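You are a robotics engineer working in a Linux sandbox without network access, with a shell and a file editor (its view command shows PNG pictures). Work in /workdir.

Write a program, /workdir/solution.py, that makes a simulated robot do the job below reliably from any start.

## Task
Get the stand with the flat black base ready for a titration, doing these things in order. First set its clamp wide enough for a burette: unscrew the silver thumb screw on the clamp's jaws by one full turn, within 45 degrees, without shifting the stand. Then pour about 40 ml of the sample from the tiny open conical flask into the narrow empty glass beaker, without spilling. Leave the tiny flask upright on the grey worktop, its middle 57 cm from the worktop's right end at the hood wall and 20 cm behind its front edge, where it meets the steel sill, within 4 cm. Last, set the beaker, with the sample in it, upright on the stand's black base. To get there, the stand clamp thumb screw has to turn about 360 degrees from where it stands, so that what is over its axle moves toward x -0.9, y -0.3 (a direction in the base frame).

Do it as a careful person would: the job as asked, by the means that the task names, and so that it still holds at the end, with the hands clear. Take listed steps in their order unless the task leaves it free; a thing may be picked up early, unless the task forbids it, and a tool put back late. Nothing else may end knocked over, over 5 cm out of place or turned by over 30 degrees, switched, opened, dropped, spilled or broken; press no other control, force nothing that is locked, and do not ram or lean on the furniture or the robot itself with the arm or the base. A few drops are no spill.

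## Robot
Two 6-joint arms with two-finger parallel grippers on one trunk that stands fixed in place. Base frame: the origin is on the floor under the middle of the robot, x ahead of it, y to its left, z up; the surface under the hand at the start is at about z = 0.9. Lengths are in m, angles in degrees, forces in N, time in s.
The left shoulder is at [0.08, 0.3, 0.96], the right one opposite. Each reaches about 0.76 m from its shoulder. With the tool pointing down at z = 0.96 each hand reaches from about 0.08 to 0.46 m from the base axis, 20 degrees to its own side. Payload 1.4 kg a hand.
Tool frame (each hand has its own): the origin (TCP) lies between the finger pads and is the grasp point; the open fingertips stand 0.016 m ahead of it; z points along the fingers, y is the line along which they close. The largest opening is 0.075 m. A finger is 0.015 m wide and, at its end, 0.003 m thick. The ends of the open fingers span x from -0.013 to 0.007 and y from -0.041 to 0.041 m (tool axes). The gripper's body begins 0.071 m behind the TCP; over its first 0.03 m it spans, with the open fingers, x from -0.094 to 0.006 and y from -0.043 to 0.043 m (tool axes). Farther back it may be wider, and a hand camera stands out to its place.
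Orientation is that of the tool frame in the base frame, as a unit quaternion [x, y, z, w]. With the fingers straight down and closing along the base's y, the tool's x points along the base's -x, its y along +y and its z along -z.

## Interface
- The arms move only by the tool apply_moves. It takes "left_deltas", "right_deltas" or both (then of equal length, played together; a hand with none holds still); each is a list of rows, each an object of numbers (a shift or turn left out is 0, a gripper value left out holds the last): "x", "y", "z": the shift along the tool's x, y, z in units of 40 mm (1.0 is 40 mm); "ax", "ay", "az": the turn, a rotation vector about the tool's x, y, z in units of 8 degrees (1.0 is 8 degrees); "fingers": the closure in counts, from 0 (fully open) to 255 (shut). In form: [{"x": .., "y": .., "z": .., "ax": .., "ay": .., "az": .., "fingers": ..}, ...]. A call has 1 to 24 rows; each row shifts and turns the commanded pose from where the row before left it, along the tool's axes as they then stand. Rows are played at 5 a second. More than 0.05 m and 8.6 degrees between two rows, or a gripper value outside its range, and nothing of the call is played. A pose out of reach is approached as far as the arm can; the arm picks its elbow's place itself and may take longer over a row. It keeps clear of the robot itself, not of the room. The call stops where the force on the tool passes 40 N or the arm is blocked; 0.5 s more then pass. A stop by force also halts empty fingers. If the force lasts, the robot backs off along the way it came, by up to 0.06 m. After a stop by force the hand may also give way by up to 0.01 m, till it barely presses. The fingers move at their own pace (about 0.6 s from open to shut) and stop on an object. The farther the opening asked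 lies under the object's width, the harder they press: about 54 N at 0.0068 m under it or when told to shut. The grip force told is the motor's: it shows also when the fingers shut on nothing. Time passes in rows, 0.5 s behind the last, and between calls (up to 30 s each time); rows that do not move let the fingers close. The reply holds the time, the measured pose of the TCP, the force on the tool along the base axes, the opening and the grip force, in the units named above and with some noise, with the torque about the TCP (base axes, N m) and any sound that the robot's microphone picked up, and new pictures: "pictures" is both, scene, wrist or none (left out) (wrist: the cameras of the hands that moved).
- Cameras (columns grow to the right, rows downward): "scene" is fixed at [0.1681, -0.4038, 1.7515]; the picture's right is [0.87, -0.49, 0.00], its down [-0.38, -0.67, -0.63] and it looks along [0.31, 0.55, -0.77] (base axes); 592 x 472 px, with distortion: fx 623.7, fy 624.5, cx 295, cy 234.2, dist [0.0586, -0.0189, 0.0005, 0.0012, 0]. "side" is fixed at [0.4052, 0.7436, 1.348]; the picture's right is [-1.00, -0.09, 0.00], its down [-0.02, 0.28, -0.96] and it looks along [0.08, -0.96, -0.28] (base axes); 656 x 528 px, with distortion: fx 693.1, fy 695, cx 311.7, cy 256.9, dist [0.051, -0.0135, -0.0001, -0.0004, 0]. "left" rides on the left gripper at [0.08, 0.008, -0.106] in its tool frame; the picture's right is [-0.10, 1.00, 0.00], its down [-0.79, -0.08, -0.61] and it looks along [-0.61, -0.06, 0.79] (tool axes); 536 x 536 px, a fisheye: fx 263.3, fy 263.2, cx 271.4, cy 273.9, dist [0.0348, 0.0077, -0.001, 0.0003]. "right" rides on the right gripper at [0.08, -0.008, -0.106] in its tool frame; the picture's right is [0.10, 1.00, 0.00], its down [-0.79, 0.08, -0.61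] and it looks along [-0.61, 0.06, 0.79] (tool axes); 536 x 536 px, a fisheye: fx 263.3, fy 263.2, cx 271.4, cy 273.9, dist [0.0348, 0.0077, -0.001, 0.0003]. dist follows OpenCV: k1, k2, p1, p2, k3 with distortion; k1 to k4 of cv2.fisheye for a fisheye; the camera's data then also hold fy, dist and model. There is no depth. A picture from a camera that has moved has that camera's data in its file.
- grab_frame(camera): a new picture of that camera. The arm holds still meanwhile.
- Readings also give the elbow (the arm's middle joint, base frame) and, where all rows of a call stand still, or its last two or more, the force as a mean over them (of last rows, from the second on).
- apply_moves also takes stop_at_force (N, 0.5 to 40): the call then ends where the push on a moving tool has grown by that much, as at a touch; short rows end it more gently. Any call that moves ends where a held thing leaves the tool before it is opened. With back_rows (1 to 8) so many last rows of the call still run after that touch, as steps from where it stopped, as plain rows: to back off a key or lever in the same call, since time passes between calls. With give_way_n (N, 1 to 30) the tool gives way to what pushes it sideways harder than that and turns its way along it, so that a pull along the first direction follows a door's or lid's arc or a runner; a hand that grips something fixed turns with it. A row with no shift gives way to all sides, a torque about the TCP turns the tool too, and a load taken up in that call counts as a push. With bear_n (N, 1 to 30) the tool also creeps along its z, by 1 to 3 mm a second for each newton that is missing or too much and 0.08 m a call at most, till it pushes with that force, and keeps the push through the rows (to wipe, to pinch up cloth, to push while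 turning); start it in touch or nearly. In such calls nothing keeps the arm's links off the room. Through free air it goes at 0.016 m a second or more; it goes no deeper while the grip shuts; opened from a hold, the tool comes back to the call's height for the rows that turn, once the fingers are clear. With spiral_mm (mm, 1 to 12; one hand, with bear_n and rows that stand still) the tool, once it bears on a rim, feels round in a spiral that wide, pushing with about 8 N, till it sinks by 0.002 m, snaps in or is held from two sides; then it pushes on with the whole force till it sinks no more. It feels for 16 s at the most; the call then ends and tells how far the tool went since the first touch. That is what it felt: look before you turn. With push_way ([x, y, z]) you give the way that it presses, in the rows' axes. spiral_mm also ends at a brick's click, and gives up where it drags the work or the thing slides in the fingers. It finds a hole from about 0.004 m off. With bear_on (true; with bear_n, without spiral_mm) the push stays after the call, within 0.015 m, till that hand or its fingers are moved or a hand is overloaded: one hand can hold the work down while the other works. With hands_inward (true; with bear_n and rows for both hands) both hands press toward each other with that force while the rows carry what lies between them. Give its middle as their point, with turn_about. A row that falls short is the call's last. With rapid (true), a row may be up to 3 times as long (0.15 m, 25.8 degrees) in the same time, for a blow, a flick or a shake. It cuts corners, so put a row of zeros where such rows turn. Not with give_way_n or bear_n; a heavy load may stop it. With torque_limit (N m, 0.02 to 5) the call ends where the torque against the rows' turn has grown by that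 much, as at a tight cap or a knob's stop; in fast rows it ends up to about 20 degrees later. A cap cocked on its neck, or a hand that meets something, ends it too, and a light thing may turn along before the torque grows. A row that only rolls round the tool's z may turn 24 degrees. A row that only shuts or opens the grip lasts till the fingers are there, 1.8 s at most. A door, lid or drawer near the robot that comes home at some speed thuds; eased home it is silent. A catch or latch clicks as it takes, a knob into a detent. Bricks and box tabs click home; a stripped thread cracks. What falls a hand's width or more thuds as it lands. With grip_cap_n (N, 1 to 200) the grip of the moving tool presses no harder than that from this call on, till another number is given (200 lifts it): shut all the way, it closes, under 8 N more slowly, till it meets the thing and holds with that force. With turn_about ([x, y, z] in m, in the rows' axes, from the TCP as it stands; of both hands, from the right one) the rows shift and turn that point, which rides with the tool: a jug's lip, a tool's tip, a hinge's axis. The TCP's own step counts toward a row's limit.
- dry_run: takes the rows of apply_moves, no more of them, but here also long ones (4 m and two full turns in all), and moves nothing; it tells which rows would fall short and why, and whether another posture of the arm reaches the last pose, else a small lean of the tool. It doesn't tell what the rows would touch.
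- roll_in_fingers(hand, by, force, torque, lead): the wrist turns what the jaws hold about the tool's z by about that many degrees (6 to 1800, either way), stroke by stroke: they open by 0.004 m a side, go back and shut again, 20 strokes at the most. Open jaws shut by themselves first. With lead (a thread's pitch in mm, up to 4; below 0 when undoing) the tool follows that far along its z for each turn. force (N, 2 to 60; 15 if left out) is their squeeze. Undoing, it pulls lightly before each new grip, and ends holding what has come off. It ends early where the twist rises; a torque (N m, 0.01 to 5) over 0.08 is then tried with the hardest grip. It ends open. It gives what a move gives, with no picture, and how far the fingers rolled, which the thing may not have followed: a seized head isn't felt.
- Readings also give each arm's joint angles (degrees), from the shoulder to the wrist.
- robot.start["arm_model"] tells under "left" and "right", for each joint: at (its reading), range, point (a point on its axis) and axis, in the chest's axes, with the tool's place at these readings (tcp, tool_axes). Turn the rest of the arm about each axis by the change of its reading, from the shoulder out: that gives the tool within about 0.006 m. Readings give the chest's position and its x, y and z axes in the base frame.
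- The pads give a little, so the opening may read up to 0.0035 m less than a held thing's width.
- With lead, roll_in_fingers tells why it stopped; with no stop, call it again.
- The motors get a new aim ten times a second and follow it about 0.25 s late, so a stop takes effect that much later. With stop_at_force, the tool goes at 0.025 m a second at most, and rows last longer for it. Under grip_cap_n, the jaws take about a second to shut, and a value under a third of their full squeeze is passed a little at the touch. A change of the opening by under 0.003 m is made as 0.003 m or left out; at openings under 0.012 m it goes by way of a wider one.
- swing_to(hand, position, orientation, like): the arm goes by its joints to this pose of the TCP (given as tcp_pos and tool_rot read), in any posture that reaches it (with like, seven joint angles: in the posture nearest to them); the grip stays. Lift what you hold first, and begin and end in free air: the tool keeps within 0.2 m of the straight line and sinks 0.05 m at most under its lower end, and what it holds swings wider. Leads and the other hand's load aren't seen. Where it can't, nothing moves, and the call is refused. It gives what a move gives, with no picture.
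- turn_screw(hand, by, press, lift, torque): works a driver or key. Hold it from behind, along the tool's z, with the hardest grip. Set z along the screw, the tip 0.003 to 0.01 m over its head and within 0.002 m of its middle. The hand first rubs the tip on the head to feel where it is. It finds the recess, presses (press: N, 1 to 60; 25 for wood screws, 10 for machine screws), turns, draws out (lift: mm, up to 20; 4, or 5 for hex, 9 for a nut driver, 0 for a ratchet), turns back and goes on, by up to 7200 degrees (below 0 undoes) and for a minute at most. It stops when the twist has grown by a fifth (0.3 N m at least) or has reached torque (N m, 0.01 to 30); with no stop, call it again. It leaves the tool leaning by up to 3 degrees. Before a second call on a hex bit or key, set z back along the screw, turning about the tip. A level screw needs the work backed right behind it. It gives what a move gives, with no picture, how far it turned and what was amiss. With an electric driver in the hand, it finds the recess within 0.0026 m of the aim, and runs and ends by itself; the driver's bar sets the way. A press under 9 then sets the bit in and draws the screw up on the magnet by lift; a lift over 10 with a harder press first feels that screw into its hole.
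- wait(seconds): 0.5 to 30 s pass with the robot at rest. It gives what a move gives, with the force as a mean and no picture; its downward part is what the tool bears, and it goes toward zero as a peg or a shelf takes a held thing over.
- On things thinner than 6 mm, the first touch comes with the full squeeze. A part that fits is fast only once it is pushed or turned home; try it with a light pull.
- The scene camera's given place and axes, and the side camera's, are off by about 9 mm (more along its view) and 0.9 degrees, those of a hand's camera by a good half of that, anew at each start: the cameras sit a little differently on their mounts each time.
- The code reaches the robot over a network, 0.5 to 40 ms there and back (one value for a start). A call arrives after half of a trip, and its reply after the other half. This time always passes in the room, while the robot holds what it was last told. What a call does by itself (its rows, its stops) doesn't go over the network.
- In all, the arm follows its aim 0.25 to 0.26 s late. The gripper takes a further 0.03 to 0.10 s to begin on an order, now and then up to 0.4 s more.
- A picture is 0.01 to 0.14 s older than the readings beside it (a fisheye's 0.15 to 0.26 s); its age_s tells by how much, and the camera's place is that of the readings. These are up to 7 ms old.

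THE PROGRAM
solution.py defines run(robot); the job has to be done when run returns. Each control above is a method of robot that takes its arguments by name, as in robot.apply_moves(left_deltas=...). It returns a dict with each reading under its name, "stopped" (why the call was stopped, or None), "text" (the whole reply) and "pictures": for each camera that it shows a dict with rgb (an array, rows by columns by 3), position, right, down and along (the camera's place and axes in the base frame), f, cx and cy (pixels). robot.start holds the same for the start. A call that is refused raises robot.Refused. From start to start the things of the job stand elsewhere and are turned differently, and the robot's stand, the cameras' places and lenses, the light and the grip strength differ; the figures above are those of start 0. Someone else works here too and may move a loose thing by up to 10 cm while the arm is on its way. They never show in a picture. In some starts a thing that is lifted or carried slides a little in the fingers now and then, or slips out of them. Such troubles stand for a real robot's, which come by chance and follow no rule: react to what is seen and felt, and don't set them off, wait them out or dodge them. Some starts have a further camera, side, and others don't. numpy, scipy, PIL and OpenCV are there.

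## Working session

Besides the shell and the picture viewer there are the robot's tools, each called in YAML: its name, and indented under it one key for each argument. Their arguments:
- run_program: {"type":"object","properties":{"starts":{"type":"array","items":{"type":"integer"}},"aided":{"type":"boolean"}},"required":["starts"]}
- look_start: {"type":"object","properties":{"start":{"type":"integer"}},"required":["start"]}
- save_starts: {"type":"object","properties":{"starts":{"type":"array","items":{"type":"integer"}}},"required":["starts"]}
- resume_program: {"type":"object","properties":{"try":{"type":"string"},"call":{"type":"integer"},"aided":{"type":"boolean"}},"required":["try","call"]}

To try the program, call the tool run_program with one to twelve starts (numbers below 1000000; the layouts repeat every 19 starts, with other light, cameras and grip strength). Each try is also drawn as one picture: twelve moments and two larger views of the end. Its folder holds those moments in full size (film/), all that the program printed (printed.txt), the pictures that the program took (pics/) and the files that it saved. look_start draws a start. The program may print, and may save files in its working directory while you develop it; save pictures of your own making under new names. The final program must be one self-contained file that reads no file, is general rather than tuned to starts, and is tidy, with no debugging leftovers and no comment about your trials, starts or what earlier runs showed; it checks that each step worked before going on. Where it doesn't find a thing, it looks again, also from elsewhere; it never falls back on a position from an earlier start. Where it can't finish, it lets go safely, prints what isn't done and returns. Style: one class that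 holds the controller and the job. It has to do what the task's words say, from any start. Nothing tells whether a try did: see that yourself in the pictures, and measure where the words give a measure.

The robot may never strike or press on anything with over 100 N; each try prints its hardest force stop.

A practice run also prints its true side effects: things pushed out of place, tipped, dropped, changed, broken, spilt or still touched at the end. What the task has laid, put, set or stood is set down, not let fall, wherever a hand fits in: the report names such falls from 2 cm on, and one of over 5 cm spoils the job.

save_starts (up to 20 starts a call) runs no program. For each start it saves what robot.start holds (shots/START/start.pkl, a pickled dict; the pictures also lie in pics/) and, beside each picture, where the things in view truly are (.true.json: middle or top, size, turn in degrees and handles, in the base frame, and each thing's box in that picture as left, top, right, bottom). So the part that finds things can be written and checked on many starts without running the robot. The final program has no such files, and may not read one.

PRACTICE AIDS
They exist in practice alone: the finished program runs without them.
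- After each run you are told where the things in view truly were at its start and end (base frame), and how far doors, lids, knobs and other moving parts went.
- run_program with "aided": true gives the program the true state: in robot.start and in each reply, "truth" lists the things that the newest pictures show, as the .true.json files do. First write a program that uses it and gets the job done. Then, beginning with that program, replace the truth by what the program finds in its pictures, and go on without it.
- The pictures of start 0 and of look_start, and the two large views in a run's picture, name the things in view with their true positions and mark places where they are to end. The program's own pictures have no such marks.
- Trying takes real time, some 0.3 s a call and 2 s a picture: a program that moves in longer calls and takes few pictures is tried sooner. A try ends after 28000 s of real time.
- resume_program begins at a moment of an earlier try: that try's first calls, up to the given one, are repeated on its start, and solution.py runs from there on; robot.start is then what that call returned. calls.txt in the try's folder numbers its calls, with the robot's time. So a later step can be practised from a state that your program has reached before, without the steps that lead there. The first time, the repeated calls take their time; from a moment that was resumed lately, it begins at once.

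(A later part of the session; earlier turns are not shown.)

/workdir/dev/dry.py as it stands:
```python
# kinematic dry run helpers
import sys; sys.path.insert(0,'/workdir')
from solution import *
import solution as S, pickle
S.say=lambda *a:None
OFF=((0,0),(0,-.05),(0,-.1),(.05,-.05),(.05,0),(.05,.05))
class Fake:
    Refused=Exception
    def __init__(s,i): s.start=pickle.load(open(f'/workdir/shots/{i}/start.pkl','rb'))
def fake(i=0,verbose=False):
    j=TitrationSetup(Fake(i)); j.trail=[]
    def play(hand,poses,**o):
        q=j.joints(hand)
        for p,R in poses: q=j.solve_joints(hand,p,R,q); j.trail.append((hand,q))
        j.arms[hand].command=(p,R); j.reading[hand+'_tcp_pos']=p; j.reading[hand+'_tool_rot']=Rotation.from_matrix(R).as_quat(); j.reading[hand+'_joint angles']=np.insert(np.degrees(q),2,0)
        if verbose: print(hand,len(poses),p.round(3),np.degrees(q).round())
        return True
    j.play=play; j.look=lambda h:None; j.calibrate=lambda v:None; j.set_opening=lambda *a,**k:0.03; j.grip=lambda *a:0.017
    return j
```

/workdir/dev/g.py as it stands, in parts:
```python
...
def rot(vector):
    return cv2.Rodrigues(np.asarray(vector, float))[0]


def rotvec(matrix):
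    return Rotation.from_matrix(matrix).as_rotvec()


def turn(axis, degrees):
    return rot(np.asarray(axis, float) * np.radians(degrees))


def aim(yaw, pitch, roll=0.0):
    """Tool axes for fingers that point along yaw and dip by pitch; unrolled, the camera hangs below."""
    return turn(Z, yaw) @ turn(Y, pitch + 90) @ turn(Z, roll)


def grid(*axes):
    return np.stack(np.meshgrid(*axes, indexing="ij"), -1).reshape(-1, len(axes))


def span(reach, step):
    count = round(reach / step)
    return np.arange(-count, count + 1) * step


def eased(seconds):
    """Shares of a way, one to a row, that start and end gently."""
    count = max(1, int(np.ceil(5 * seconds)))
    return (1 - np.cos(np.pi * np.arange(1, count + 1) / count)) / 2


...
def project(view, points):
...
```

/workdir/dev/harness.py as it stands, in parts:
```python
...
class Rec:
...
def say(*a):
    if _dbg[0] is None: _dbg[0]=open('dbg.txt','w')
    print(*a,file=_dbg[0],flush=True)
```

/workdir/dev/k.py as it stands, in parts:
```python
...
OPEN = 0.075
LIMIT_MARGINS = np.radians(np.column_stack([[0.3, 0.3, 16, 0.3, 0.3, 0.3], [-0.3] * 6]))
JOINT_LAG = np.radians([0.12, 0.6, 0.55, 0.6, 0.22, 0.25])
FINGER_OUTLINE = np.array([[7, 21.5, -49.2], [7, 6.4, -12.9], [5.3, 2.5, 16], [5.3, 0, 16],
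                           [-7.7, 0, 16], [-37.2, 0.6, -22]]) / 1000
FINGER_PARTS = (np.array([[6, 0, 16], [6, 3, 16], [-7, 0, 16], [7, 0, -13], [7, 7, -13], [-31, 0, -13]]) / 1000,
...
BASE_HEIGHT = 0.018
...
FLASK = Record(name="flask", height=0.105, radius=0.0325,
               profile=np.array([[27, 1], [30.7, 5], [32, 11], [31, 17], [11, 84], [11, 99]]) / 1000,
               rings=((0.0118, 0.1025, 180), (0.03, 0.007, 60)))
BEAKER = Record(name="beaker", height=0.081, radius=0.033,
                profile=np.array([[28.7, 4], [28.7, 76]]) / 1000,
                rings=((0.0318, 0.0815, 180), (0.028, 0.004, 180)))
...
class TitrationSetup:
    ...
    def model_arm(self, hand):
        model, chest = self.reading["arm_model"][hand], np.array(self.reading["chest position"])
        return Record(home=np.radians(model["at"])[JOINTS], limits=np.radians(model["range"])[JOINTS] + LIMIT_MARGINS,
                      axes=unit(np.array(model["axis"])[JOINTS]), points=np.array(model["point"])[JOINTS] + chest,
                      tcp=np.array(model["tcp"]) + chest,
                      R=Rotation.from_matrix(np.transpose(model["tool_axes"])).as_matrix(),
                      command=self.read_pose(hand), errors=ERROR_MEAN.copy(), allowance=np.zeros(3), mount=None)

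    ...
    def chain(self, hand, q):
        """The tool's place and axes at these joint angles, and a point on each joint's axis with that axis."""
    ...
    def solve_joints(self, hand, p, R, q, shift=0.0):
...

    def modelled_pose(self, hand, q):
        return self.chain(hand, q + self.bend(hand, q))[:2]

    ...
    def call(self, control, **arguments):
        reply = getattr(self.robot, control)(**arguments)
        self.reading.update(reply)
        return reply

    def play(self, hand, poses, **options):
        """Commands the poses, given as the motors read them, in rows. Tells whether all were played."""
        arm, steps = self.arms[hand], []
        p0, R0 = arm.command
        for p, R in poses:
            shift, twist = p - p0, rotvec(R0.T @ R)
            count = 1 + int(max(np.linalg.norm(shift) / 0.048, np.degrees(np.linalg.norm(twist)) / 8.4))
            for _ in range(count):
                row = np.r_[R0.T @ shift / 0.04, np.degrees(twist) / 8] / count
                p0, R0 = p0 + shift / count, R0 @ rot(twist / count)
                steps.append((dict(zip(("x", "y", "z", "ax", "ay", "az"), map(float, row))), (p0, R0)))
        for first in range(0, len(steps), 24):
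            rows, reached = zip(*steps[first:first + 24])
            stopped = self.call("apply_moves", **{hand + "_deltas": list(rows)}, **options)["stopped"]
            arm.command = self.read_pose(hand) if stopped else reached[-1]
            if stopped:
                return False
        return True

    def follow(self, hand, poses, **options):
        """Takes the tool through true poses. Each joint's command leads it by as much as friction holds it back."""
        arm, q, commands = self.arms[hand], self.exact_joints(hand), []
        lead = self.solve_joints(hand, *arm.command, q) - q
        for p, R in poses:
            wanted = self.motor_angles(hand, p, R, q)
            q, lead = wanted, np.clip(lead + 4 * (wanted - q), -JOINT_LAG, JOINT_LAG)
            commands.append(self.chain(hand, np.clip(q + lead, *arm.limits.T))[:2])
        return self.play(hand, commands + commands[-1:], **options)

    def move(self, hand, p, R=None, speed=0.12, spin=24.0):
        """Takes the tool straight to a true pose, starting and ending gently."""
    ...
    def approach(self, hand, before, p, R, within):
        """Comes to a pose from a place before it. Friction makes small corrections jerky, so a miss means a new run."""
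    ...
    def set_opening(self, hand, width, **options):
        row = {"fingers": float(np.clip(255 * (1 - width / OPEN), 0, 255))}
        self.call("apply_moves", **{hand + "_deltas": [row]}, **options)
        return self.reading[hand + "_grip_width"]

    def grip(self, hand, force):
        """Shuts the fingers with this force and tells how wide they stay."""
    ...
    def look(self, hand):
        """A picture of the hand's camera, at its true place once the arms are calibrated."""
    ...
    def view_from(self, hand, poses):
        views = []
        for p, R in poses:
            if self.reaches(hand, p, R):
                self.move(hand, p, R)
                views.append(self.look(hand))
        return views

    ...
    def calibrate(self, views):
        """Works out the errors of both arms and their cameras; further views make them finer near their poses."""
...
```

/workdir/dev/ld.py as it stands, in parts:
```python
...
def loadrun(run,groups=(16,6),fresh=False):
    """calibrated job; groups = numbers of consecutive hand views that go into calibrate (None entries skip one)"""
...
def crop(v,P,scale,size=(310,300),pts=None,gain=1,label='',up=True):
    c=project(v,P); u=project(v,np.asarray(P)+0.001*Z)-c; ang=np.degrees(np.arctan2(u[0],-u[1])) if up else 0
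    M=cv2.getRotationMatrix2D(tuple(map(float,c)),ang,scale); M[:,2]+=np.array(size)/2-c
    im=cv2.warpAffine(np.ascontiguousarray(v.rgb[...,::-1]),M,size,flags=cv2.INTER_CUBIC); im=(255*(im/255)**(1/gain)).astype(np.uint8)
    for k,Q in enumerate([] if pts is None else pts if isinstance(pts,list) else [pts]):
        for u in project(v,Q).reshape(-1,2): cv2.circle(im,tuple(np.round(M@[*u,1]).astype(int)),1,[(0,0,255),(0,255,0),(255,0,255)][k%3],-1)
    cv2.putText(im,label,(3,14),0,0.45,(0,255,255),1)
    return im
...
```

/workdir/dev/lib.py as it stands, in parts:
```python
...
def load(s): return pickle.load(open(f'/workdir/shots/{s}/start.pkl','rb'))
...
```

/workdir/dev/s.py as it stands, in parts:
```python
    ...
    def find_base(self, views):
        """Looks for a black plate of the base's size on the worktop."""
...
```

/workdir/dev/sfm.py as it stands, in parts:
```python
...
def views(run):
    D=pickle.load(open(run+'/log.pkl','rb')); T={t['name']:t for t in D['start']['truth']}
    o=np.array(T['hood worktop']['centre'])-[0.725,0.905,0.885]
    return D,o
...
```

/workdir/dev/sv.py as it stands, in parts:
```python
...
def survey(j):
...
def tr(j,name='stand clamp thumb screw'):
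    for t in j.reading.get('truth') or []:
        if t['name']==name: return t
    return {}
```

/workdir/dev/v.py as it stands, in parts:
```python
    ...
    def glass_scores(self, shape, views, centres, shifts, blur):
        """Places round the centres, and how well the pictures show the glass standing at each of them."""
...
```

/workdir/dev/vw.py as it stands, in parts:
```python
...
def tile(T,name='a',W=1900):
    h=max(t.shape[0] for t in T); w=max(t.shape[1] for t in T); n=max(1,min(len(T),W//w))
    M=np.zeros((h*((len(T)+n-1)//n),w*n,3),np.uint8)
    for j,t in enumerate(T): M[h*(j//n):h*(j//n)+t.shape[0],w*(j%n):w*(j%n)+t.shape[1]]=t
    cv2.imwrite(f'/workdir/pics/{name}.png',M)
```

```bash
cd /workdir/dev; export OMP_NUM_THREADS=1; python3 - <<'E'
s=open('k.py').read()
s=s.replace('''JOINT_LAG = np.radians([0.12, 0.6, 0.55, 0.6, 0.22, 0.25])
''','''JOINT_LAG = np.radians([0.12, 0.6, 0.55, 0.6, 0.22, 0.25])
JOINT_GIVE = np.radians([0.5, 0.5, 1.3, 2.2, 6.0, 8.0])  # per N m of a load
''')
s=s.replace("allowance=np.zeros(3), mount=None)","allowance=np.zeros(3), mount=None,\n                      load=0.0)")
s=s.replace('''            stopped = self.call("apply_moves", **{hand + "_deltas": list(rows)}, **options)["stopped"]
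''','''            reply = self.call("apply_moves", **{hand + "_deltas": list(rows)}, **options)
            stopped = reply["stopped"] or "out of reach" in reply["text"]
''')
s=s.replace('''        lead = self.solve_joints(hand, *arm.command, q) - q
''','''        lead = self.solve_joints(hand, *arm.command, q) - q - self.droop(hand, q)
''')
s=s.replace("np.clip(q + lead, *arm.limits.T)","np.clip(q + lead + self.droop(hand, q), *arm.limits.T)")
s=s.replace('''    def modelled_pose(self''','''    def droop(self, hand, q):
        """By how much the motors trail their command under what the hand carries."""
        p, _, points, axes = self.chain(hand, q)
        return self.arms[hand].load * JOINT_GIVE * np.cross(axes, p - points)[:, 2]

    def modelled_pose(self''')
open('k.py','w').write(s)
E
cat >> v.py <<'E'

    def find_glass(self, shape, views, around, reach):
        """The foot of the glass within reach of a place, and how well it fits there."""
        centres = around + grid(span(reach, 0.021), span(reach, 0.021), [0])
        places, scores = self.glass_scores(shape, views, centres, grid(span(0.009, 0.003), span(0.009, 0.003), [0]), 1.2)
        places, scores = self.glass_scores(shape, views, places[scores.argmax()][None], grid(*[span(0.005, 0.001)] * 3), 0.6)
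        return places[scores.argmax()], scores.max()
E
cat > e9.py <<'E'
def truepos(j,name):
    T={t['name']:t for t in j.robot.start['truth']}; T.update({t['name']:t for t in j.reading.get('truth') or []})
    g=lambda n:np.array(T[n].get('centre',T[n].get('top')))
    p=j.base[:3]+rot(j.base[3]*Z)@(g(name)-g('retort stand base')-[0.007,0.023,0]); p[2]=j.base[2]-BASE_HEIGHT; return p
def look_pose(target,yaw,pitch,dist,roll=0,up=8):
    R=aim(yaw,pitch,roll); return target-R@(np.array([0.08,0,-0.106])+dist*(turn(Y,-up)@Z)),R
def run(robot):
    r=Rec(robot); j=TitrationSetup(r); survey(j)
    j.base=j.find_base(j.views); foot=j.base[:3]-BASE_HEIGHT*Z
    fl,be=(j.find_glass(s,j.views[:8],foot+0.1*Y,0.21)[0] for s in (FLASK,BEAKER)); mid=(fl+be)/2+0.04*Z
    V=j.view_from('left',[look_pose(mid,y,p,d) for y,p,d in((-10,55,0.22),(-45,50,0.22),(-15,30,0.22))])
    j.calibrate(V)
    (fl,a),(be,b)=j.find_glass(FLASK,V,fl,0.1),j.find_glass(BEAKER,V,be,0.1); say(fl,a,be,b,truepos(j,'tiny conical flask'),truepos(j,'narrow beaker'))
    P=25
    R=aim(-15,P); f=aim(-15,0)[:,2]; hold=np.array([-0.004,0,0.006]); H=0.089; g=fl+H*Z-R@hold
    j.set_opening('left',0.055)
    j.move('left',g-0.06*f+0.01*Z,R); j.look('left')
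    j.approach('left',g-0.05*f+0.005*Z,g,R,0.004); j.look('left')
    say('grip',j.grip('left',30.),j.reading['left_grip_force'],j.reading['left_contact_force']); j.look('left')
    j.arms['left'].load=1.0
    j.move('left',g+0.03*Z,speed=0.04); j.look('left'); say('lifted',j.reading['left_grip_width'],j.pose('left')[0]-g,tr(j,'tiny conical flask'))
    yaw=-40; d=aim(yaw-60,0)[:,2]; n=np.cross(Z,d); R0=aim(yaw,P)
    def pose(t):
        T=turn(n,t); lip=be+(0.081+np.interp(t,[0,50,75],[0.055,0.035,0.024]))*Z-d*np.interp(t,[0,50],[0.07,0.008])
        return lip-T@((0.105-H)*Z+0.0135*d+R0@hold),T@R0
    j.move('left',*pose(0),speed=0.05); t0=0
    for t in (25,50,62,68,72,76,80,84,88,92,96,50,0):
        ok=j.follow('left',[pose(t0+(t-t0)*s) for s in eased(1+abs(t-t0)/15)]); t0=t
        assert ok,j.reading['text']
        j.call('wait',seconds=2.0); txt=j.reading['text']; j.look('left')
        say(t,(j.pose('left')[0]-pose(t)[0]).round(4),np.degrees(rotvec(j.pose('left')[1]@pose(t)[1].T)).round(1),j.reading['left_grip_width'],tr(j,'tiny conical flask'),tr(j,'narrow beaker'),[l for l in txt.split('\n') if not l.startswith(('left','right','t:','chest','truth'))])
    goal=j.base[:3]+rot(j.base[3]*Z)@[0.076,0.166,-BASE_HEIGHT]
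    R=aim(-25,P); f=aim(-25,0)[:,2]; g=goal+H*Z-R@hold
    j.arms['left'].load=0.7
    j.move('left',g+0.025*Z,R,speed=0.06); j.look('left')
    for dz in (0.01,0.005,0,-0.004,-0.008):
        j.move('left',g+dz*Z,R,speed=0.02); j.call('wait',seconds=0.6); say('down',dz,(j.pose('left')[0]-g).round(4),j.reading['left_contact_force'],j.reading['left_ft_torque'],tr(j,'tiny conical flask'))
    j.arms['left'].load=0.0
    j.set_opening('left',0.055); j.move('left',g-0.05*f+0.02*Z,R,speed=0.05); j.move('left',g-0.1*f+0.1*Z,R)
    j.set_opening('left',OPEN)
    V=j.view_from('left',[look_pose(be+0.03*Z,y,p,d) for y,p,d in((-10,55,0.2),(-45,45,0.2),(-25,25,0.2))])
    be,b=j.find_glass(BEAKER,V,be,0.1); say(be,b)
    R=aim(-25,30); f=aim(-25,0)[:,2]; hold=np.array([-0.004,0,0.004]); g=be+0.048*Z-R@hold
    j.move('left',g-0.07*f+0.02*Z,R); j.look('left')
    j.approach('left',g-0.06*f+0.01*Z,g,R,0.004); j.look('left')
    say('grip',j.grip('left',20.),j.reading['left_grip_force']); j.look('left')
    j.arms['left'].load=1.0
    j.move('left',g+0.035*Z,speed=0.04); j.look('left'); say('lifted',j.reading['left_grip_width'],j.pose('left')[0]-g,tr(j,'narrow beaker'))
    goal=j.base[:3]+rot(j.base[3]*Z)@[-0.028,-0.018,0]; g=goal+0.048*Z-R@hold
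    j.move('left',g+0.017*Z,R,speed=0.05); j.look('left')
    for dz in (0.005,0,-0.004,-0.008):
        j.move('left',g+dz*Z,R,speed=0.02); j.call('wait',seconds=0.6); say('down',dz,(j.pose('left')[0]-g).round(4),j.reading['left_contact_force'],j.reading['left_ft_torque'],tr(j,'narrow beaker'))
    j.arms['left'].load=0.0
    j.set_opening('left',OPEN); j.move('left',g-0.07*f+0.01*Z,R,speed=0.05); j.move('left',g-0.14*f+0.06*Z,R); j.look('left')
E
./build.sh g.py k.py s.py c.py v.py harness.py sv.py e9.py
cat > t23.py <<'E'
from dry import *
import json,glob
for i in (0,4,5):
    j=fake(i); T=[t for f in glob.glob(f'/workdir/shots/{i}/pics/*.true.json') for t in (lambda d:d if isinstance(d,list) else d['things'])(json.load(open(f)))]
    j.robot.start['truth']=T; b=[t for t in T if t['name']=='retort stand base'][0]['top']
    j.find_base=lambda v:np.r_[np.array(b)+[0.007,0.023,0],0]; j.call=lambda *a,**k:None; j.reading['text']=''
    j.find_glass=lambda s,*a:(truepos(j,'tiny conical flask' if s is FLASK else 'narrow beaker'),0)
    S.Rec=lambda r:r; S.TitrationSetup=lambda r:j
    try: run(None)
    except Trouble as e: print(e)
    Q=np.degrees([q for h,q in j.trail if h=='left']); print(i,Q.min(0).round(),Q.max(0).round())
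print(np.degrees(j.arms['left'].limits.T).round())
E
python3 t23.py
```

```text
0 [ -1. -27.  56. -13.  65. -67.] [ 54.  30. 141.  86. 151.  74.]
4 [ -1. -27.  41.  -9.  73. -67.] [ 62.  49. 127.  86. 154.  74.]
5 [ -0. -27.  56. -13.  55. -74.] [ 42.  32. 136.  77. 144.  74.]
[[-148.  -88.   18.  -88.    2. -118.]
 [ 173.  118.  175.   88.  178.  118.]]
```

run_program:
  starts: [0]
  aided: true

```text
start 0: the program ran to its end; ended at 220 s after 139 calls; force stops 0; side effects: none; picture: runs/016_start0/film.png
truly, at the start (base frame, m): stand clamp thumb screw middle [0.557, -0.092, 1.11], turned to 0.0 degrees (shut 0.0, open 720.0); tiny conical flask middle [0.46, 0.15, 0.953], turned -90.0 degrees; narrow beaker middle [0.447, 0.059, 0.941], turned -32.0 degrees; hood worktop middle [0.725, 0.905, 0.885], turned -90.0 degrees; retort stand base top [0.517, -0.087, 0.919], turned -90.0 degrees; heat knob middle [0.429, 0.335, 0.966], turned to 0.0 degrees (shut 0.0, open 270.0); spare hose middle [0.427, -0.26, 0.892]; pliers middle [0.471, -0.341, 0.907], turned 173.0 degrees; stir knob middle [0.429, 0.24, 0.966], turned to 90.0 degrees (shut 0.0, open 270.0); pliers handle middle [0.457, -0.368, 0.907], turned to -0.0 degrees (shut 0.0, open 24.0); funnel adaptor middle [0.58, -0.329, 1.059], turned -90.0 degrees; filter flask middle [0.58, -0.321, 0.975], turned -90.0 degrees; funnel clamp middle [0.58, -0.366, 1.09], turned -90.0 degrees; white wipe middle [0.492, -0.436, 0.901], its own corners [[0.436, -0.409, 0.901], [0.439, -0.409, 0.902], [0.548, -0.412, 0.902], [0.545, -0.412, 0.901]], 55% lying open; filter funnel middle [0.58, -0.322, 1.167], turned -62.0 degrees; hotplate stirrer middle [0.513, 0.288, 1.15], turned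 -90.0 degrees
truly, at the end (base frame, m): stand clamp thumb screw middle [0.557, -0.092, 1.11], turned to 0.0 degrees (shut 0.0, open 720.0); tiny conical flask middle [0.606, 0.101, 0.953], turned -100.0 degrees; narrow beaker middle [0.501, -0.083, 0.961], turned -32.0 degrees; hood worktop middle [0.725, 0.905, 0.885], turned -90.0 degrees; retort stand base top [0.517, -0.087, 0.919], turned -90.0 degrees; retort stand middle [0.529, -0.065, 1.21], turned -90.0 degrees; stand clamp jaw middle [0.527, -0.074, 1.109], turned to 0.1 degrees (shut 0.0, open 55.0); cold water valve middle [0.28, -0.501, 1.135], turned to 180.0 degrees (shut 0.0, open 180.0); air valve middle [0.28, -0.501, 1.209], turned to -0.0 degrees (shut 0.0, open 180.0); pump plug middle [0.291, -0.505, 0.985], turned -117.0 degrees; nitrogen valve middle [0.28, -0.501, 1.279], turned to -0.0 degrees (shut 0.0, open 180.0); stir knob middle [0.429, 0.24, 0.966], turned to 90.0 degrees (shut 0.0, open 270.0); hotplate power switch middle [0.499, 0.208, 0.929], turned to 11.0 degrees (shut -11.0, open 11.0); spare hose middle [0.427, -0.26, 0.892]; pliers middle [0.471, -0.341, 0.907], turned 173.0 degrees; pliers handle middle [0.457, -0.368, 0.907], turned to -0.0 degrees (shut 0.0, open 24.0)
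truly, parts that move: stand clamp thumb screw turns from 0 (shut) to 720 (open) degrees: 0 at the start, 0 to 0 on the way, 0 at the end; heat knob turns from 0 (shut) to 270 (open) degrees: 0 at the start, 0 to 0 on the way, 0 at the end; stir knob turns from 0 (shut) to 270 (open) degrees: 90 at the start, 90 to 90 on the way, 90 at the end; pliers handle turns from 0 (shut) to 24 (open) degrees: -0 at the start, -0 to -0 on the way, -0 at the end; cold water valve turns from 0 (shut) to 180 (open) degrees: 180 at the start, 180 to 180 on the way, 180 at the end; air valve turns from 0 (shut) to 180 (open) degrees: -0 at the start, -0 to -0 on the way, -0 at the end; stand clamp jaw turns from 0 (shut) to 55 (open) degrees: 0.1 at the start, 0.1 to 0.1 on the way, 0.1 at the end; hotplate power switch turns from -11 (shut) to 11 (open) degrees: 11 at the start, 11 to 11 on the way, 11 at the end
```

```bash
cd /workdir/dev; export OMP_NUM_THREADS=1; cat ../runs/016*/dbg.txt | sed "s/'name': //g; s/'size': \[[^]]*\], //g" | cut -c1-330; cat > t31.py <<'E'
from ld import *
j,L=loadrun('016',(16,3)); b=j.find_base(j.views[:16]); foot=b[:3]-BASE_HEIGHT*Z
be=j.find_glass(BEAKER,j.views[16:],foot+0.1*Y,0.21)[0]
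print(len(L))
tile([crop(v,be+0.06*Z,2.2,(470,470),label=str(i)) for i,v in enumerate(L[5:17],5)])
E
python3 t31.py
```

```text
base 1.2774664 [ 0.519  -0.0607  0.9137  0.0046] 0.89558464184142
[0.45   0.1533 0.8937] 0.27691196576260835 [0.437  0.0633 0.8967] 0.2569269162442569 [0.4541 0.153  0.8957] [0.4415 0.062  0.8957]
      miss [0.9 0.5 0.6] [0. 0. 0.]
grip 0.027 26.1 [-2.5, 0.8, 0.5]
lifted 0.027 [-0.0031  0.0012  0.0264] {'tiny conical flask', 'centre': [0.457, 0.152, 0.979], 'yaw': -90.0, 'tilt': 1, 'foot_top_z': [0.925, 1.032]}
25 [-0.0027  0.0016 -0.0031] [0.2 1.  0.2] 0.027 {'tiny conical flask', 'centre': [0.457, 0.132, 0.983], 'yaw': -116.0, 'tilt': 25, 'foot_top_z': [0.918, 1.048]} {'narrow beaker', 'centre': [0.447, 0.059, 0.941], 'yaw': -32.0, 'tilt': 0, 'foot_top_z': [0.9, 0.981]} []
50 [-0.0021  0.0009 -0.0013] [-0.2  1.  -0.2] 0.027 {'tiny conical flask', 'centre': [0.454, 0.113, 0.991], 'yaw': -123.0, 'tilt': 50, 'foot_top_z': [0.927, 1.056]} {'narrow beaker', 'centre': [0.447, 0.059, 0.941], 'yaw': -32.0, 'tilt': 0, 'foot_top_z': [0.9, 0.981]} []
62 [-0.0018 -0.0001 -0.002 ] [-0.1  1.  -0.2] 0.027 {'tiny conical flask', 'centre': [0.455, 0.115, 0.995], 'yaw': -130.0, 'tilt': 62, 'foot_top_z': [0.935, 1.055]} {'narrow beaker', 'centre': [0.447, 0.059, 0.941], 'yaw': -32.0, 'tilt': 0, 'foot_top_z': [0.9, 0.981]} []
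68 [-0.0016 -0.0002 -0.0008] [-0.2  0.9 -0.1] 0.027 {'tiny conical flask', 'centre': [0.455, 0.117, 0.999], 'yaw': -135.0, 'tilt': 68, 'foot_top_z': [0.942, 1.055]} {'narrow beaker', 'centre': [0.447, 0.059, 0.941], 'yaw': -32.0, 'tilt': 0, 'foot_top_z': [0.9, 0.981]} []
72 [-0.0009 -0.0007 -0.0021] [-0.1  0.7 -0.1] 0.027 {'tiny conical flask', 'centre': [0.456, 0.116, 0.999], 'yaw': -141.0, 'tilt': 72, 'foot_top_z': [0.945, 1.053]} {'narrow beaker', 'centre': [0.447, 0.059, 0.941], 'yaw': -32.0, 'tilt': 0, 'foot_top_z': [0.9, 0.981]} []
76 [-0.0018 -0.0002 -0.0021] [-0.2  0.7 -0.1] 0.027 {'tiny conical flask', 'centre': [0.455, 0.117, 1.001], 'yaw': -147.0, 'tilt': 76, 'foot_top_z': [0.95, 1.053]} {'narrow beaker', 'centre': [0.447, 0.059, 0.941], 'yaw': -32.0, 'tilt': 0, 'foot_top_z': [0.9, 0.981]} []
80 [-0.0005 -0.0007 -0.0016] [-0.4  0.9 -0. ] 0.027 {'tiny conical flask', 'centre': [0.456, 0.116, 1.005], 'yaw': -155.0, 'tilt': 80, 'foot_top_z': [0.957, 1.054]} {'narrow beaker', 'centre': [0.447, 0.059, 0.941], 'yaw': -32.0, 'tilt': 0, 'foot_top_z': [0.9, 0.981]} []
84 [-0.001  -0.0004 -0.0018] [-0.6  0.6 -0.2] 0.027 {'tiny conical flask', 'centre': [0.456, 0.116, 1.008], 'yaw': -167.0, 'tilt': 84, 'foot_top_z': [0.963, 1.054]} {'narrow beaker', 'centre': [0.447, 0.059, 0.941], 'yaw': -32.0, 'tilt': 0, 'foot_top_z': [0.9, 0.981]} []
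88 [ 0.0008 -0.0014 -0.001 ] [-1.1  0.3  0.1] 0.027 {'tiny conical flask', 'centre': [0.457, 0.115, 1.012], 'yaw': -178.0, 'tilt': 87, 'foot_top_z': [0.97, 1.055]} {'narrow beaker', 'centre': [0.447, 0.059, 0.941], 'yaw': -32.0, 'tilt': 0, 'foot_top_z': [0.9, 0.981]} []
92 [ 0.0007 -0.001  -0.0007] [-1.1  0.2 -0.1] 0.027 {'tiny conical flask', 'centre': [0.457, 0.114, 1.016], 'yaw': 166.0, 'tilt': 91, 'foot_top_z': [0.976, 1.057]} {'narrow beaker', 'centre': [0.447, 0.059, 0.941], 'yaw': -32.0, 'tilt': 0, 'foot_top_z': [0.9, 0.981]} []
96 [ 0.0005 -0.003   0.002 ] [-1.2 -0.3 -0.1] 0.0268 {'tiny conical flask', 'centre': [0.457, 0.111, 1.022], 'yaw': 150.0, 'tilt': 95, 'foot_top_z': [0.979, 1.066]} {'narrow beaker', 'centre': [0.447, 0.059, 0.941], 'yaw': -32.0, 'tilt': 0, 'foot_top_z': [0.9, 0.981]} []
50 [-0.0004 -0.0006 -0.    ] [0.3 0.1 0.2] 0.0268 {'tiny conical flask', 'centre': [0.455, 0.109, 0.993], 'yaw': -122.0, 'tilt': 51, 'foot_top_z': [0.929, 1.057]} {'narrow beaker', 'centre': [0.447, 0.059, 0.941], 'yaw': -32.0, 'tilt': 0, 'foot_top_z': [0.9, 0.981]} []
0 [-0.0022 -0.0002  0.0007] [ 0.1  0.3 -0.1] 0.0268 {'tiny conical flask', 'centre': [0.459, 0.14, 0.987], 'yaw': -115.0, 'tilt': 1, 'foot_top_z': [0.934, 1.04]} {'narrow beaker', 'centre': [0.447, 0.059, 0.941], 'yaw': -32.0, 'tilt': 0, 'foot_top_z': [0.9, 0.981]} []
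down 0.01 [-0.0032  0.0006  0.006 ] [-0.5, -0.4, 1.0] [0.04, 0.07, 0.0] {'tiny conical flask', 'centre': [0.601, 0.103, 0.962], 'yaw': -100.0, 'tilt': 1, 'foot_top_z': [0.908, 1.015]}
down 0.005 [-0.0021  0.0016  0.0011] [0.0, 0.8, 0.1] [0.04, 0.05, 0.02] {'tiny conical flask', 'centre': [0.602, 0.103, 0.957], 'yaw': -100.0, 'tilt': 1, 'foot_top_z': [0.904, 1.01]}
down 0 [-0.0025  0.0003 -0.0029] [0.5, -0.2, 1.9] [0.07, 0.14, -0.04] {'tiny conical flask', 'centre': [0.602, 0.102, 0.953], 'yaw': -100.0, 'tilt': 1, 'foot_top_z': [0.9, 1.006]}
down -0.004 [-0.0009  0.0011 -0.0036] [0.8, -0.2, 2.6] [0.05, 0.12, -0.03] {'tiny conical flask', 'centre': [0.604, 0.102, 0.953], 'yaw': -100.0, 'tilt': 0, 'foot_top_z': [0.9, 1.005]}
down -0.008 [-0.0004 -0.0006 -0.0037] [0.1, 0.5, 1.4] [0.05, 0.17, 0.0] {'tiny conical flask', 'centre': [0.605, 0.101, 0.953], 'yaw': -100.0, 'tilt': 1, 'foot_top_z': [0.9, 1.006]}
[0.438  0.0623 0.8967] 0.2563460527083583
      miss [1.1 0.5 0.2] [0.5 0.3 0.3]
grip 0.0593 16.3
lifted 0.0593 [-0.0023  0.0022  0.0341] {'narrow beaker', 'centre': [0.444, 0.06, 0.974], 'yaw': -32.0, 'tilt': 1, 'foot_top_z': [0.933, 1.016]}
down 0.005 [-0.0011  0.0018  0.0047] [0.6, 0.1, 1.6] [0.02, 0.07, -0.06] {'narrow beaker', 'centre': [0.499, -0.08, 0.962], 'yaw': -32.0, 'tilt': 1, 'foot_top_z': [0.921, 1.004]}
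down 0 [-0.0004  0.0006  0.0027] [-0.5, -0.3, 2.4] [0.04, 0.11, 0.01] {'narrow beaker', 'centre': [0.5, -0.081, 0.961], 'yaw': -32.0, 'tilt': 1, 'foot_top_z': [0.92, 1.002]}
down -0.004 [ 0.0015 -0.0005  0.0022] [-2.4, 3.3, 0.1] [0.12, 0.05, -0.02] {'narrow beaker', 'centre': [0.501, -0.082, 0.961], 'yaw': -32.0, 'tilt': 0, 'foot_top_z': [0.92, 1.002]}
down -0.008 [ 0.0017 -0.001   0.002 ] [-2.7, 2.5, 0.7] [-0.05, -0.04, 0.01] {'narrow beaker', 'centre': [0.501, -0.083, 0.961], 'yaw': -32.0, 'tilt': 0, 'foot_top_z': [0.92, 1.001]}
base 1.2770606 [ 0.5191 -0.061   0.9124  0.0047] 0.8984320121898985
27
```

View /workdir/pics/a.png

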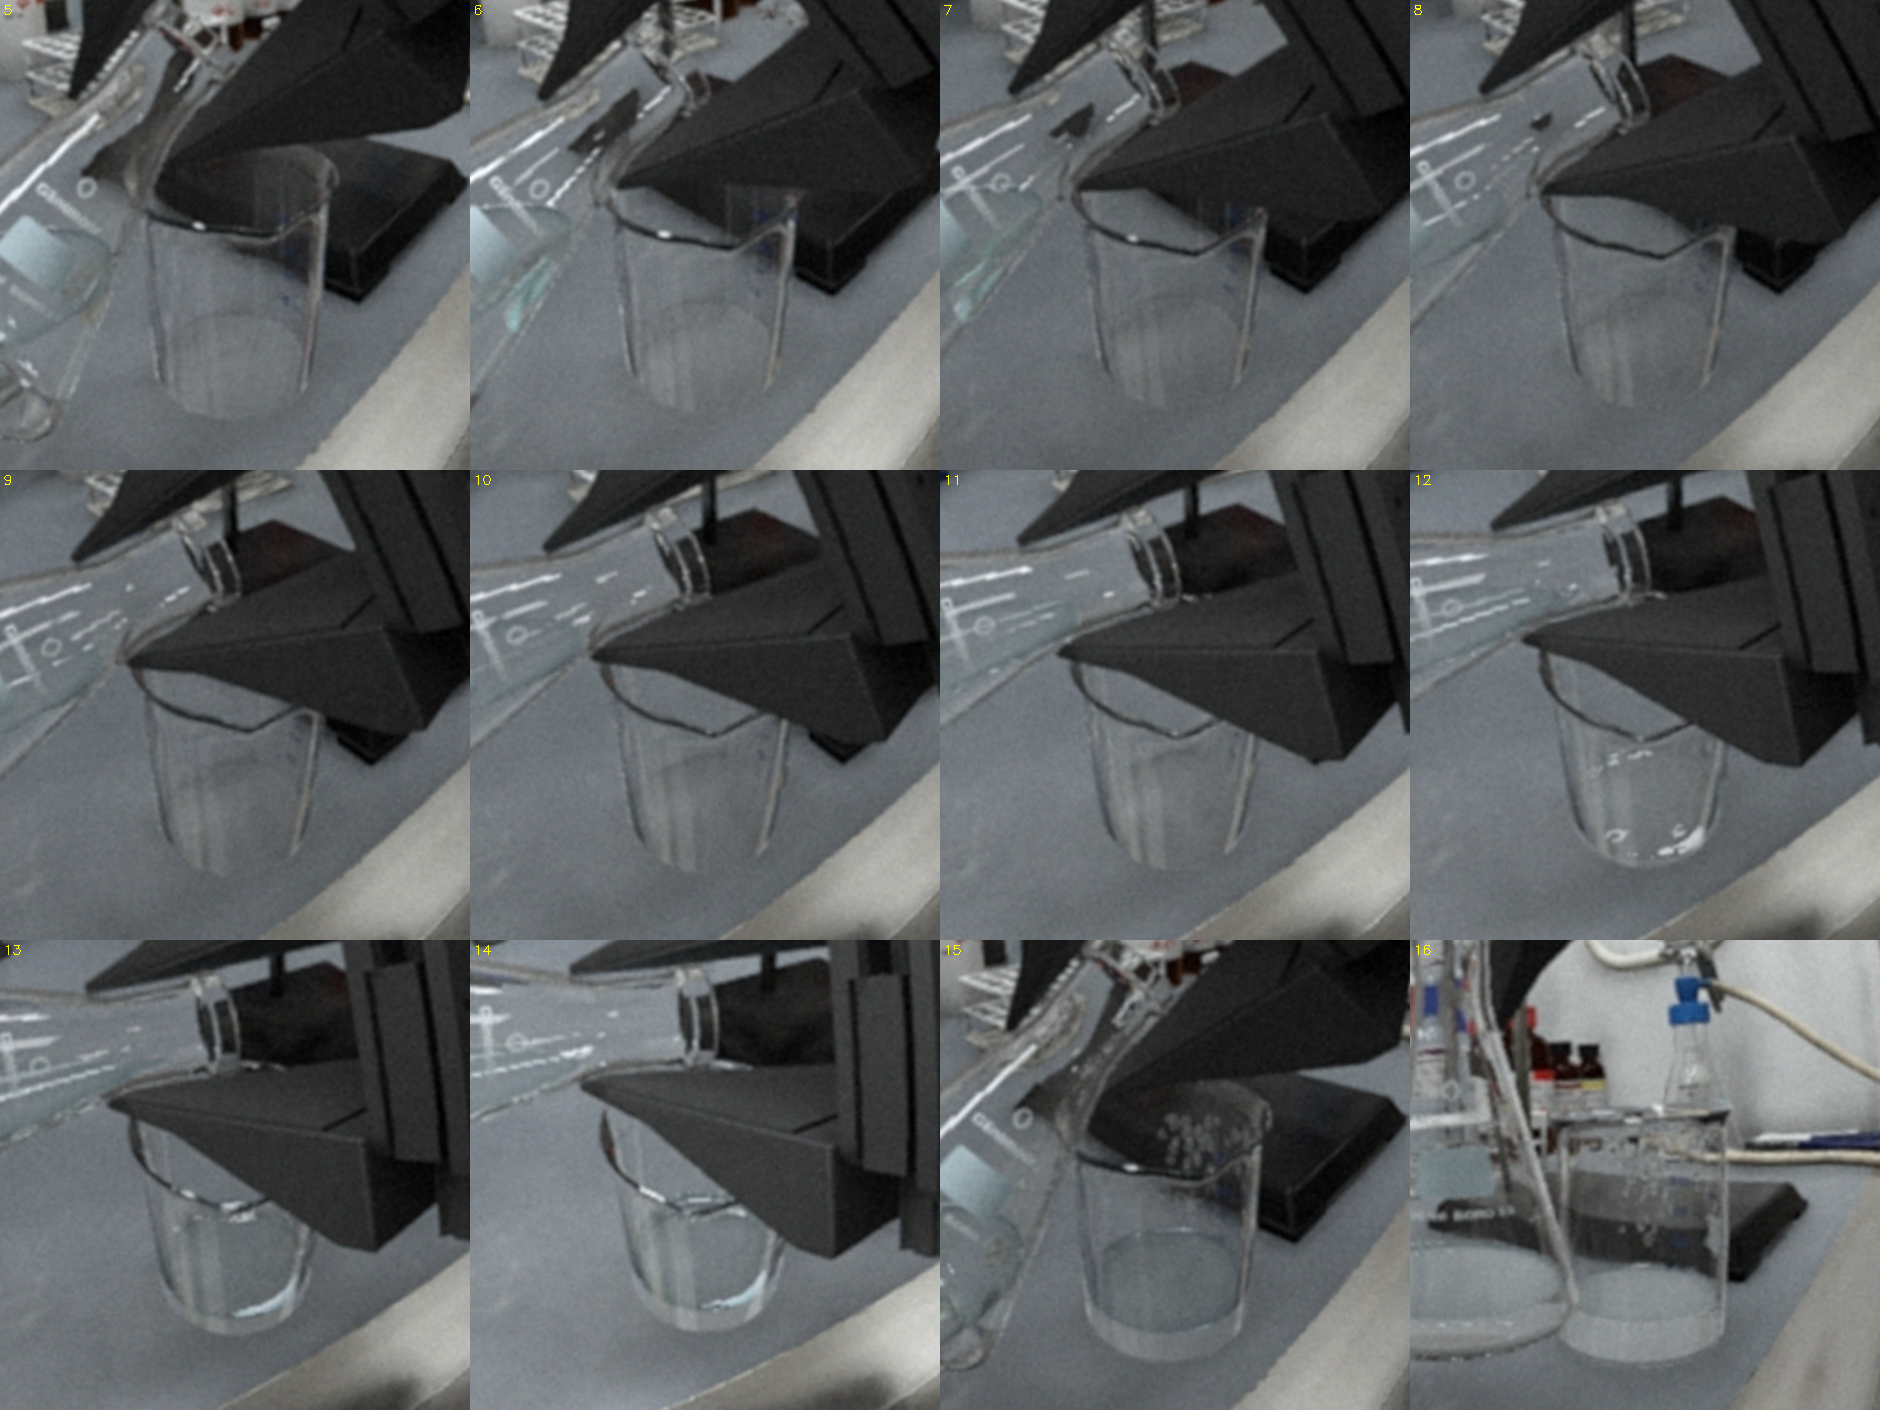

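```bash
cd /workdir/dev; export OMP_NUM_THREADS=1; cat > t31.py <<'E'
from ld import *
j,L=loadrun('016',(16,3)); b=j.find_base(j.views[:16]); foot=b[:3]-BASE_HEIGHT*Z
be=j.find_glass(BEAKER,j.views[16:],foot+0.1*Y,0.21)[0]; fl=j.find_glass(FLASK,j.views[16:],foot+0.1*Y,0.21)[0]; print(be,fl)
a=np.radians(np.arange(0,360,20))
ims=[crop(v,be+0.03*Z,3.6,(470,470),label=str(i),gain=1.2) for i,v in [(i,L[i]) for i in (15,16,18,19,20,21,22,23)]]
ims+=[crop(v,fl+0.04*Z,3.2,(470,470),label='f',gain=1.2) for v in j.views[16:]+[L[1]]]
tile(ims)
E
python3 t31.py
```

```text
base 1.2770606 [ 0.5191 -0.061   0.9124  0.0047] 0.8984320121898985
[0.4381 0.063  0.8964] [0.4501 0.154  0.8934]
```

View /workdir/pics/a.png

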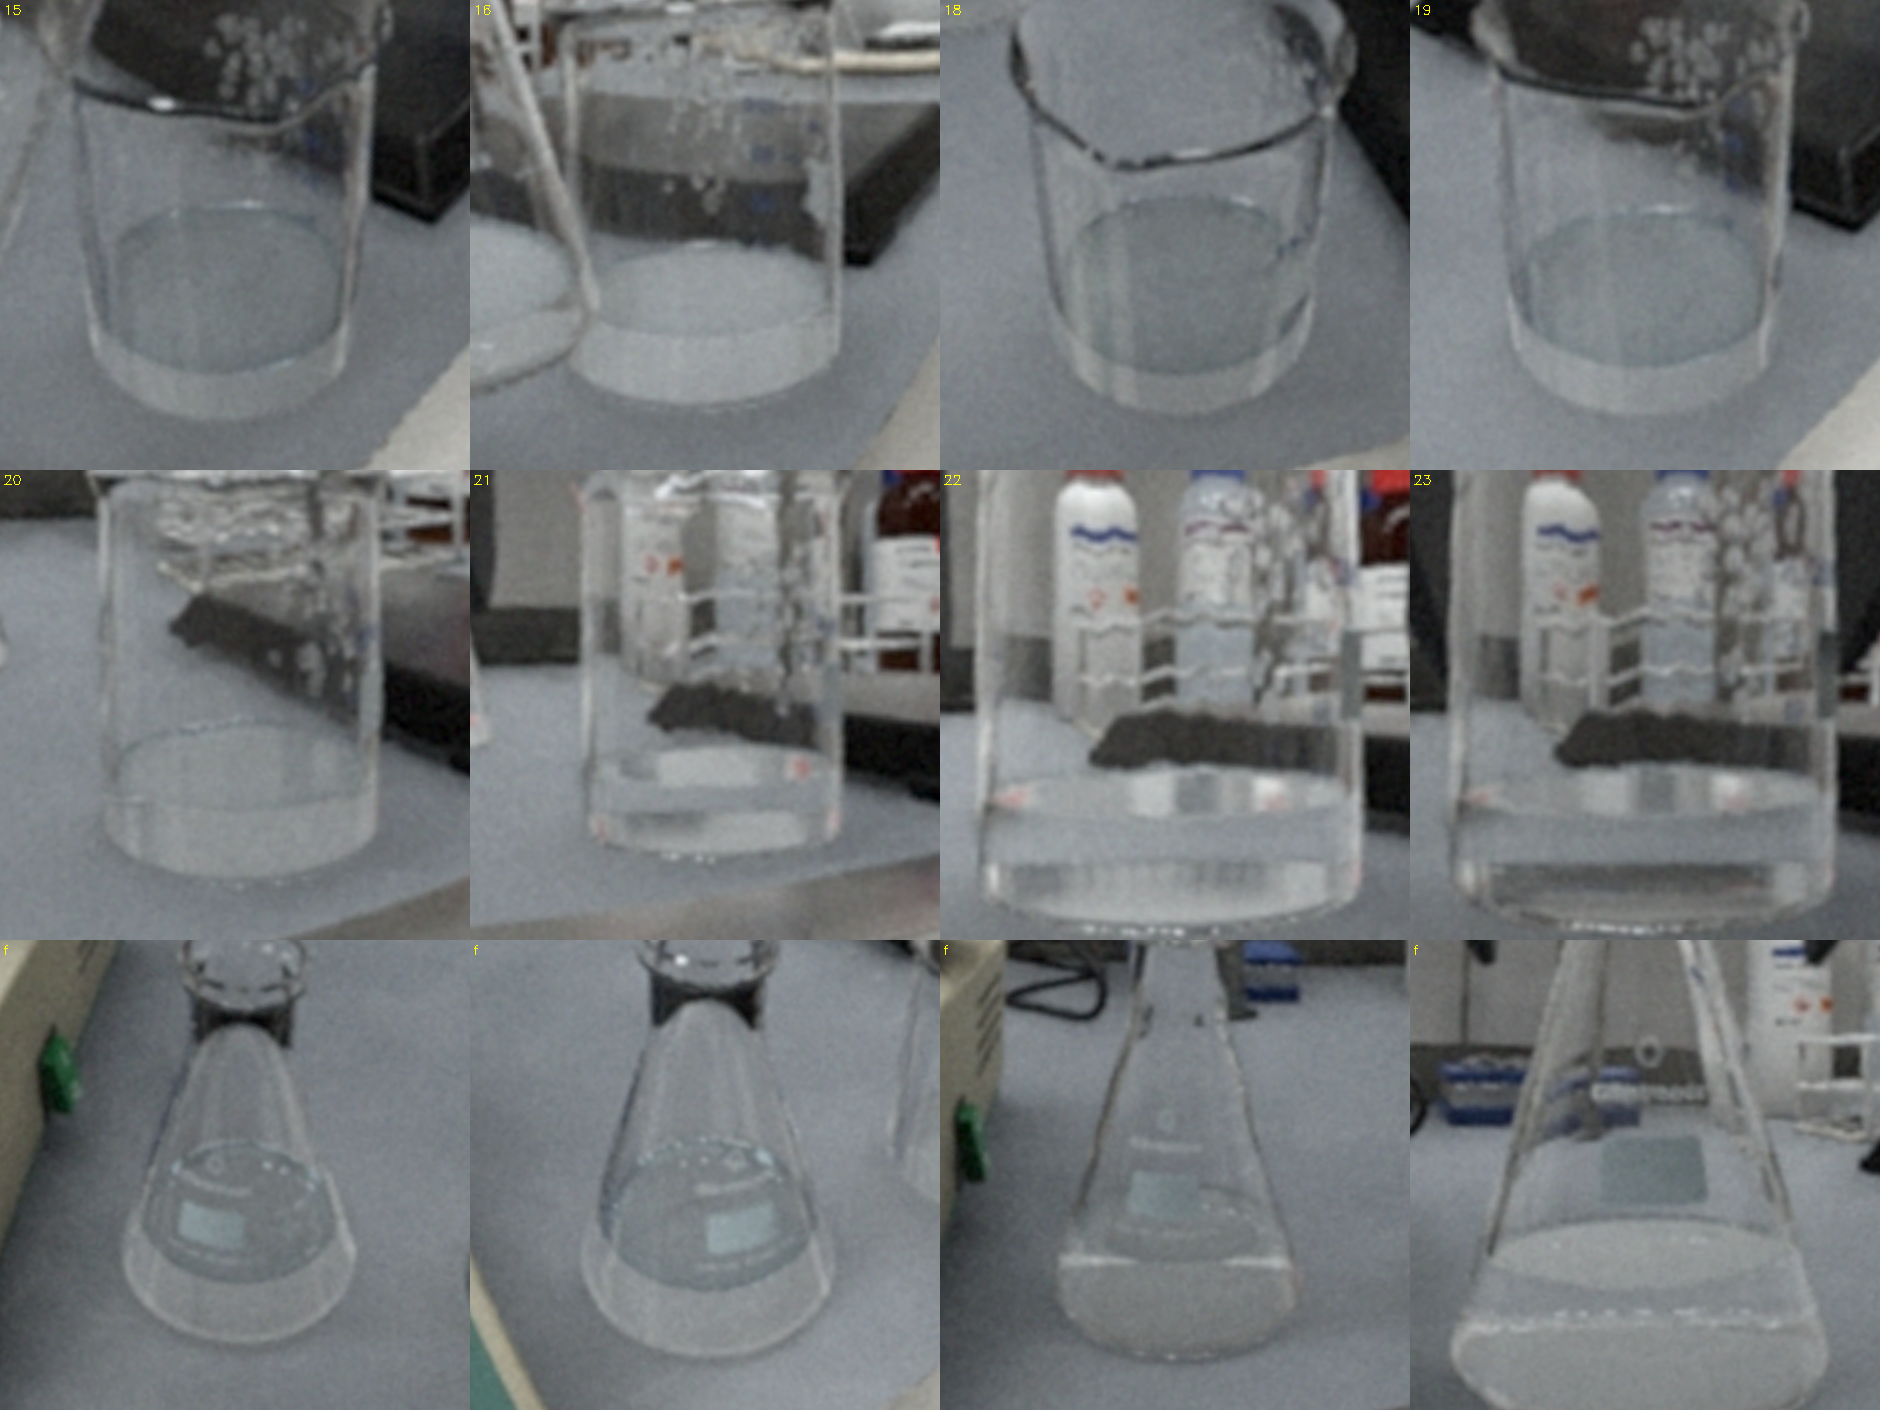

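```bash
cd /workdir/dev; export OMP_NUM_THREADS=1; cat > t32.py <<'E'
from ld import *
j,L=loadrun('016',(16,3)); b=j.find_base(j.views[:16]); foot=b[:3]-BASE_HEIGHT*Z
be=j.find_glass(BEAKER,j.views[16:],foot+0.1*Y,0.21)[0]; fl=j.find_glass(FLASK,j.views[16:],foot+0.1*Y,0.21)[0]
be2=j.find_glass(BEAKER,L[18:21],be,0.01)[0]; print(be,be2)
def tint(v):
    c=np.log(ndimage.gaussian_filter(v.rgb.astype(np.float32),(1,1,0))+5); return c
ims=[]
for v,p in [(L[i],be) for i in (11,12,13,14,15,18,19,20)]+[(v,fl) for v in j.views[16:]]+[(L[17],L[17].tool[0]-0.09*Z)]:
    c=tint(v); t=(c[...,1]+c[...,2])/2-c[...,0]; m=np.median(t[np.isfinite(v.grey)]); u=project(v,p).astype(int); m=np.median(t[u[1]-40:u[1]+40,u[0]-60:u[0]+60])
    w=copy.copy(v); w.rgb=np.repeat(np.clip(110+(t-m)*1500,0,255)[...,None],3,2).astype(np.uint8)
    ims.append(crop(w,p+0.025*Z,3.2,(380,380)))
tile(ims)
E
python3 t32.py
```

```text
base 1.2770606 [ 0.5191 -0.061   0.9124  0.0047] 0.8984320121898985
[0.4381 0.063  0.8964] [0.4391 0.062  0.8954]
```

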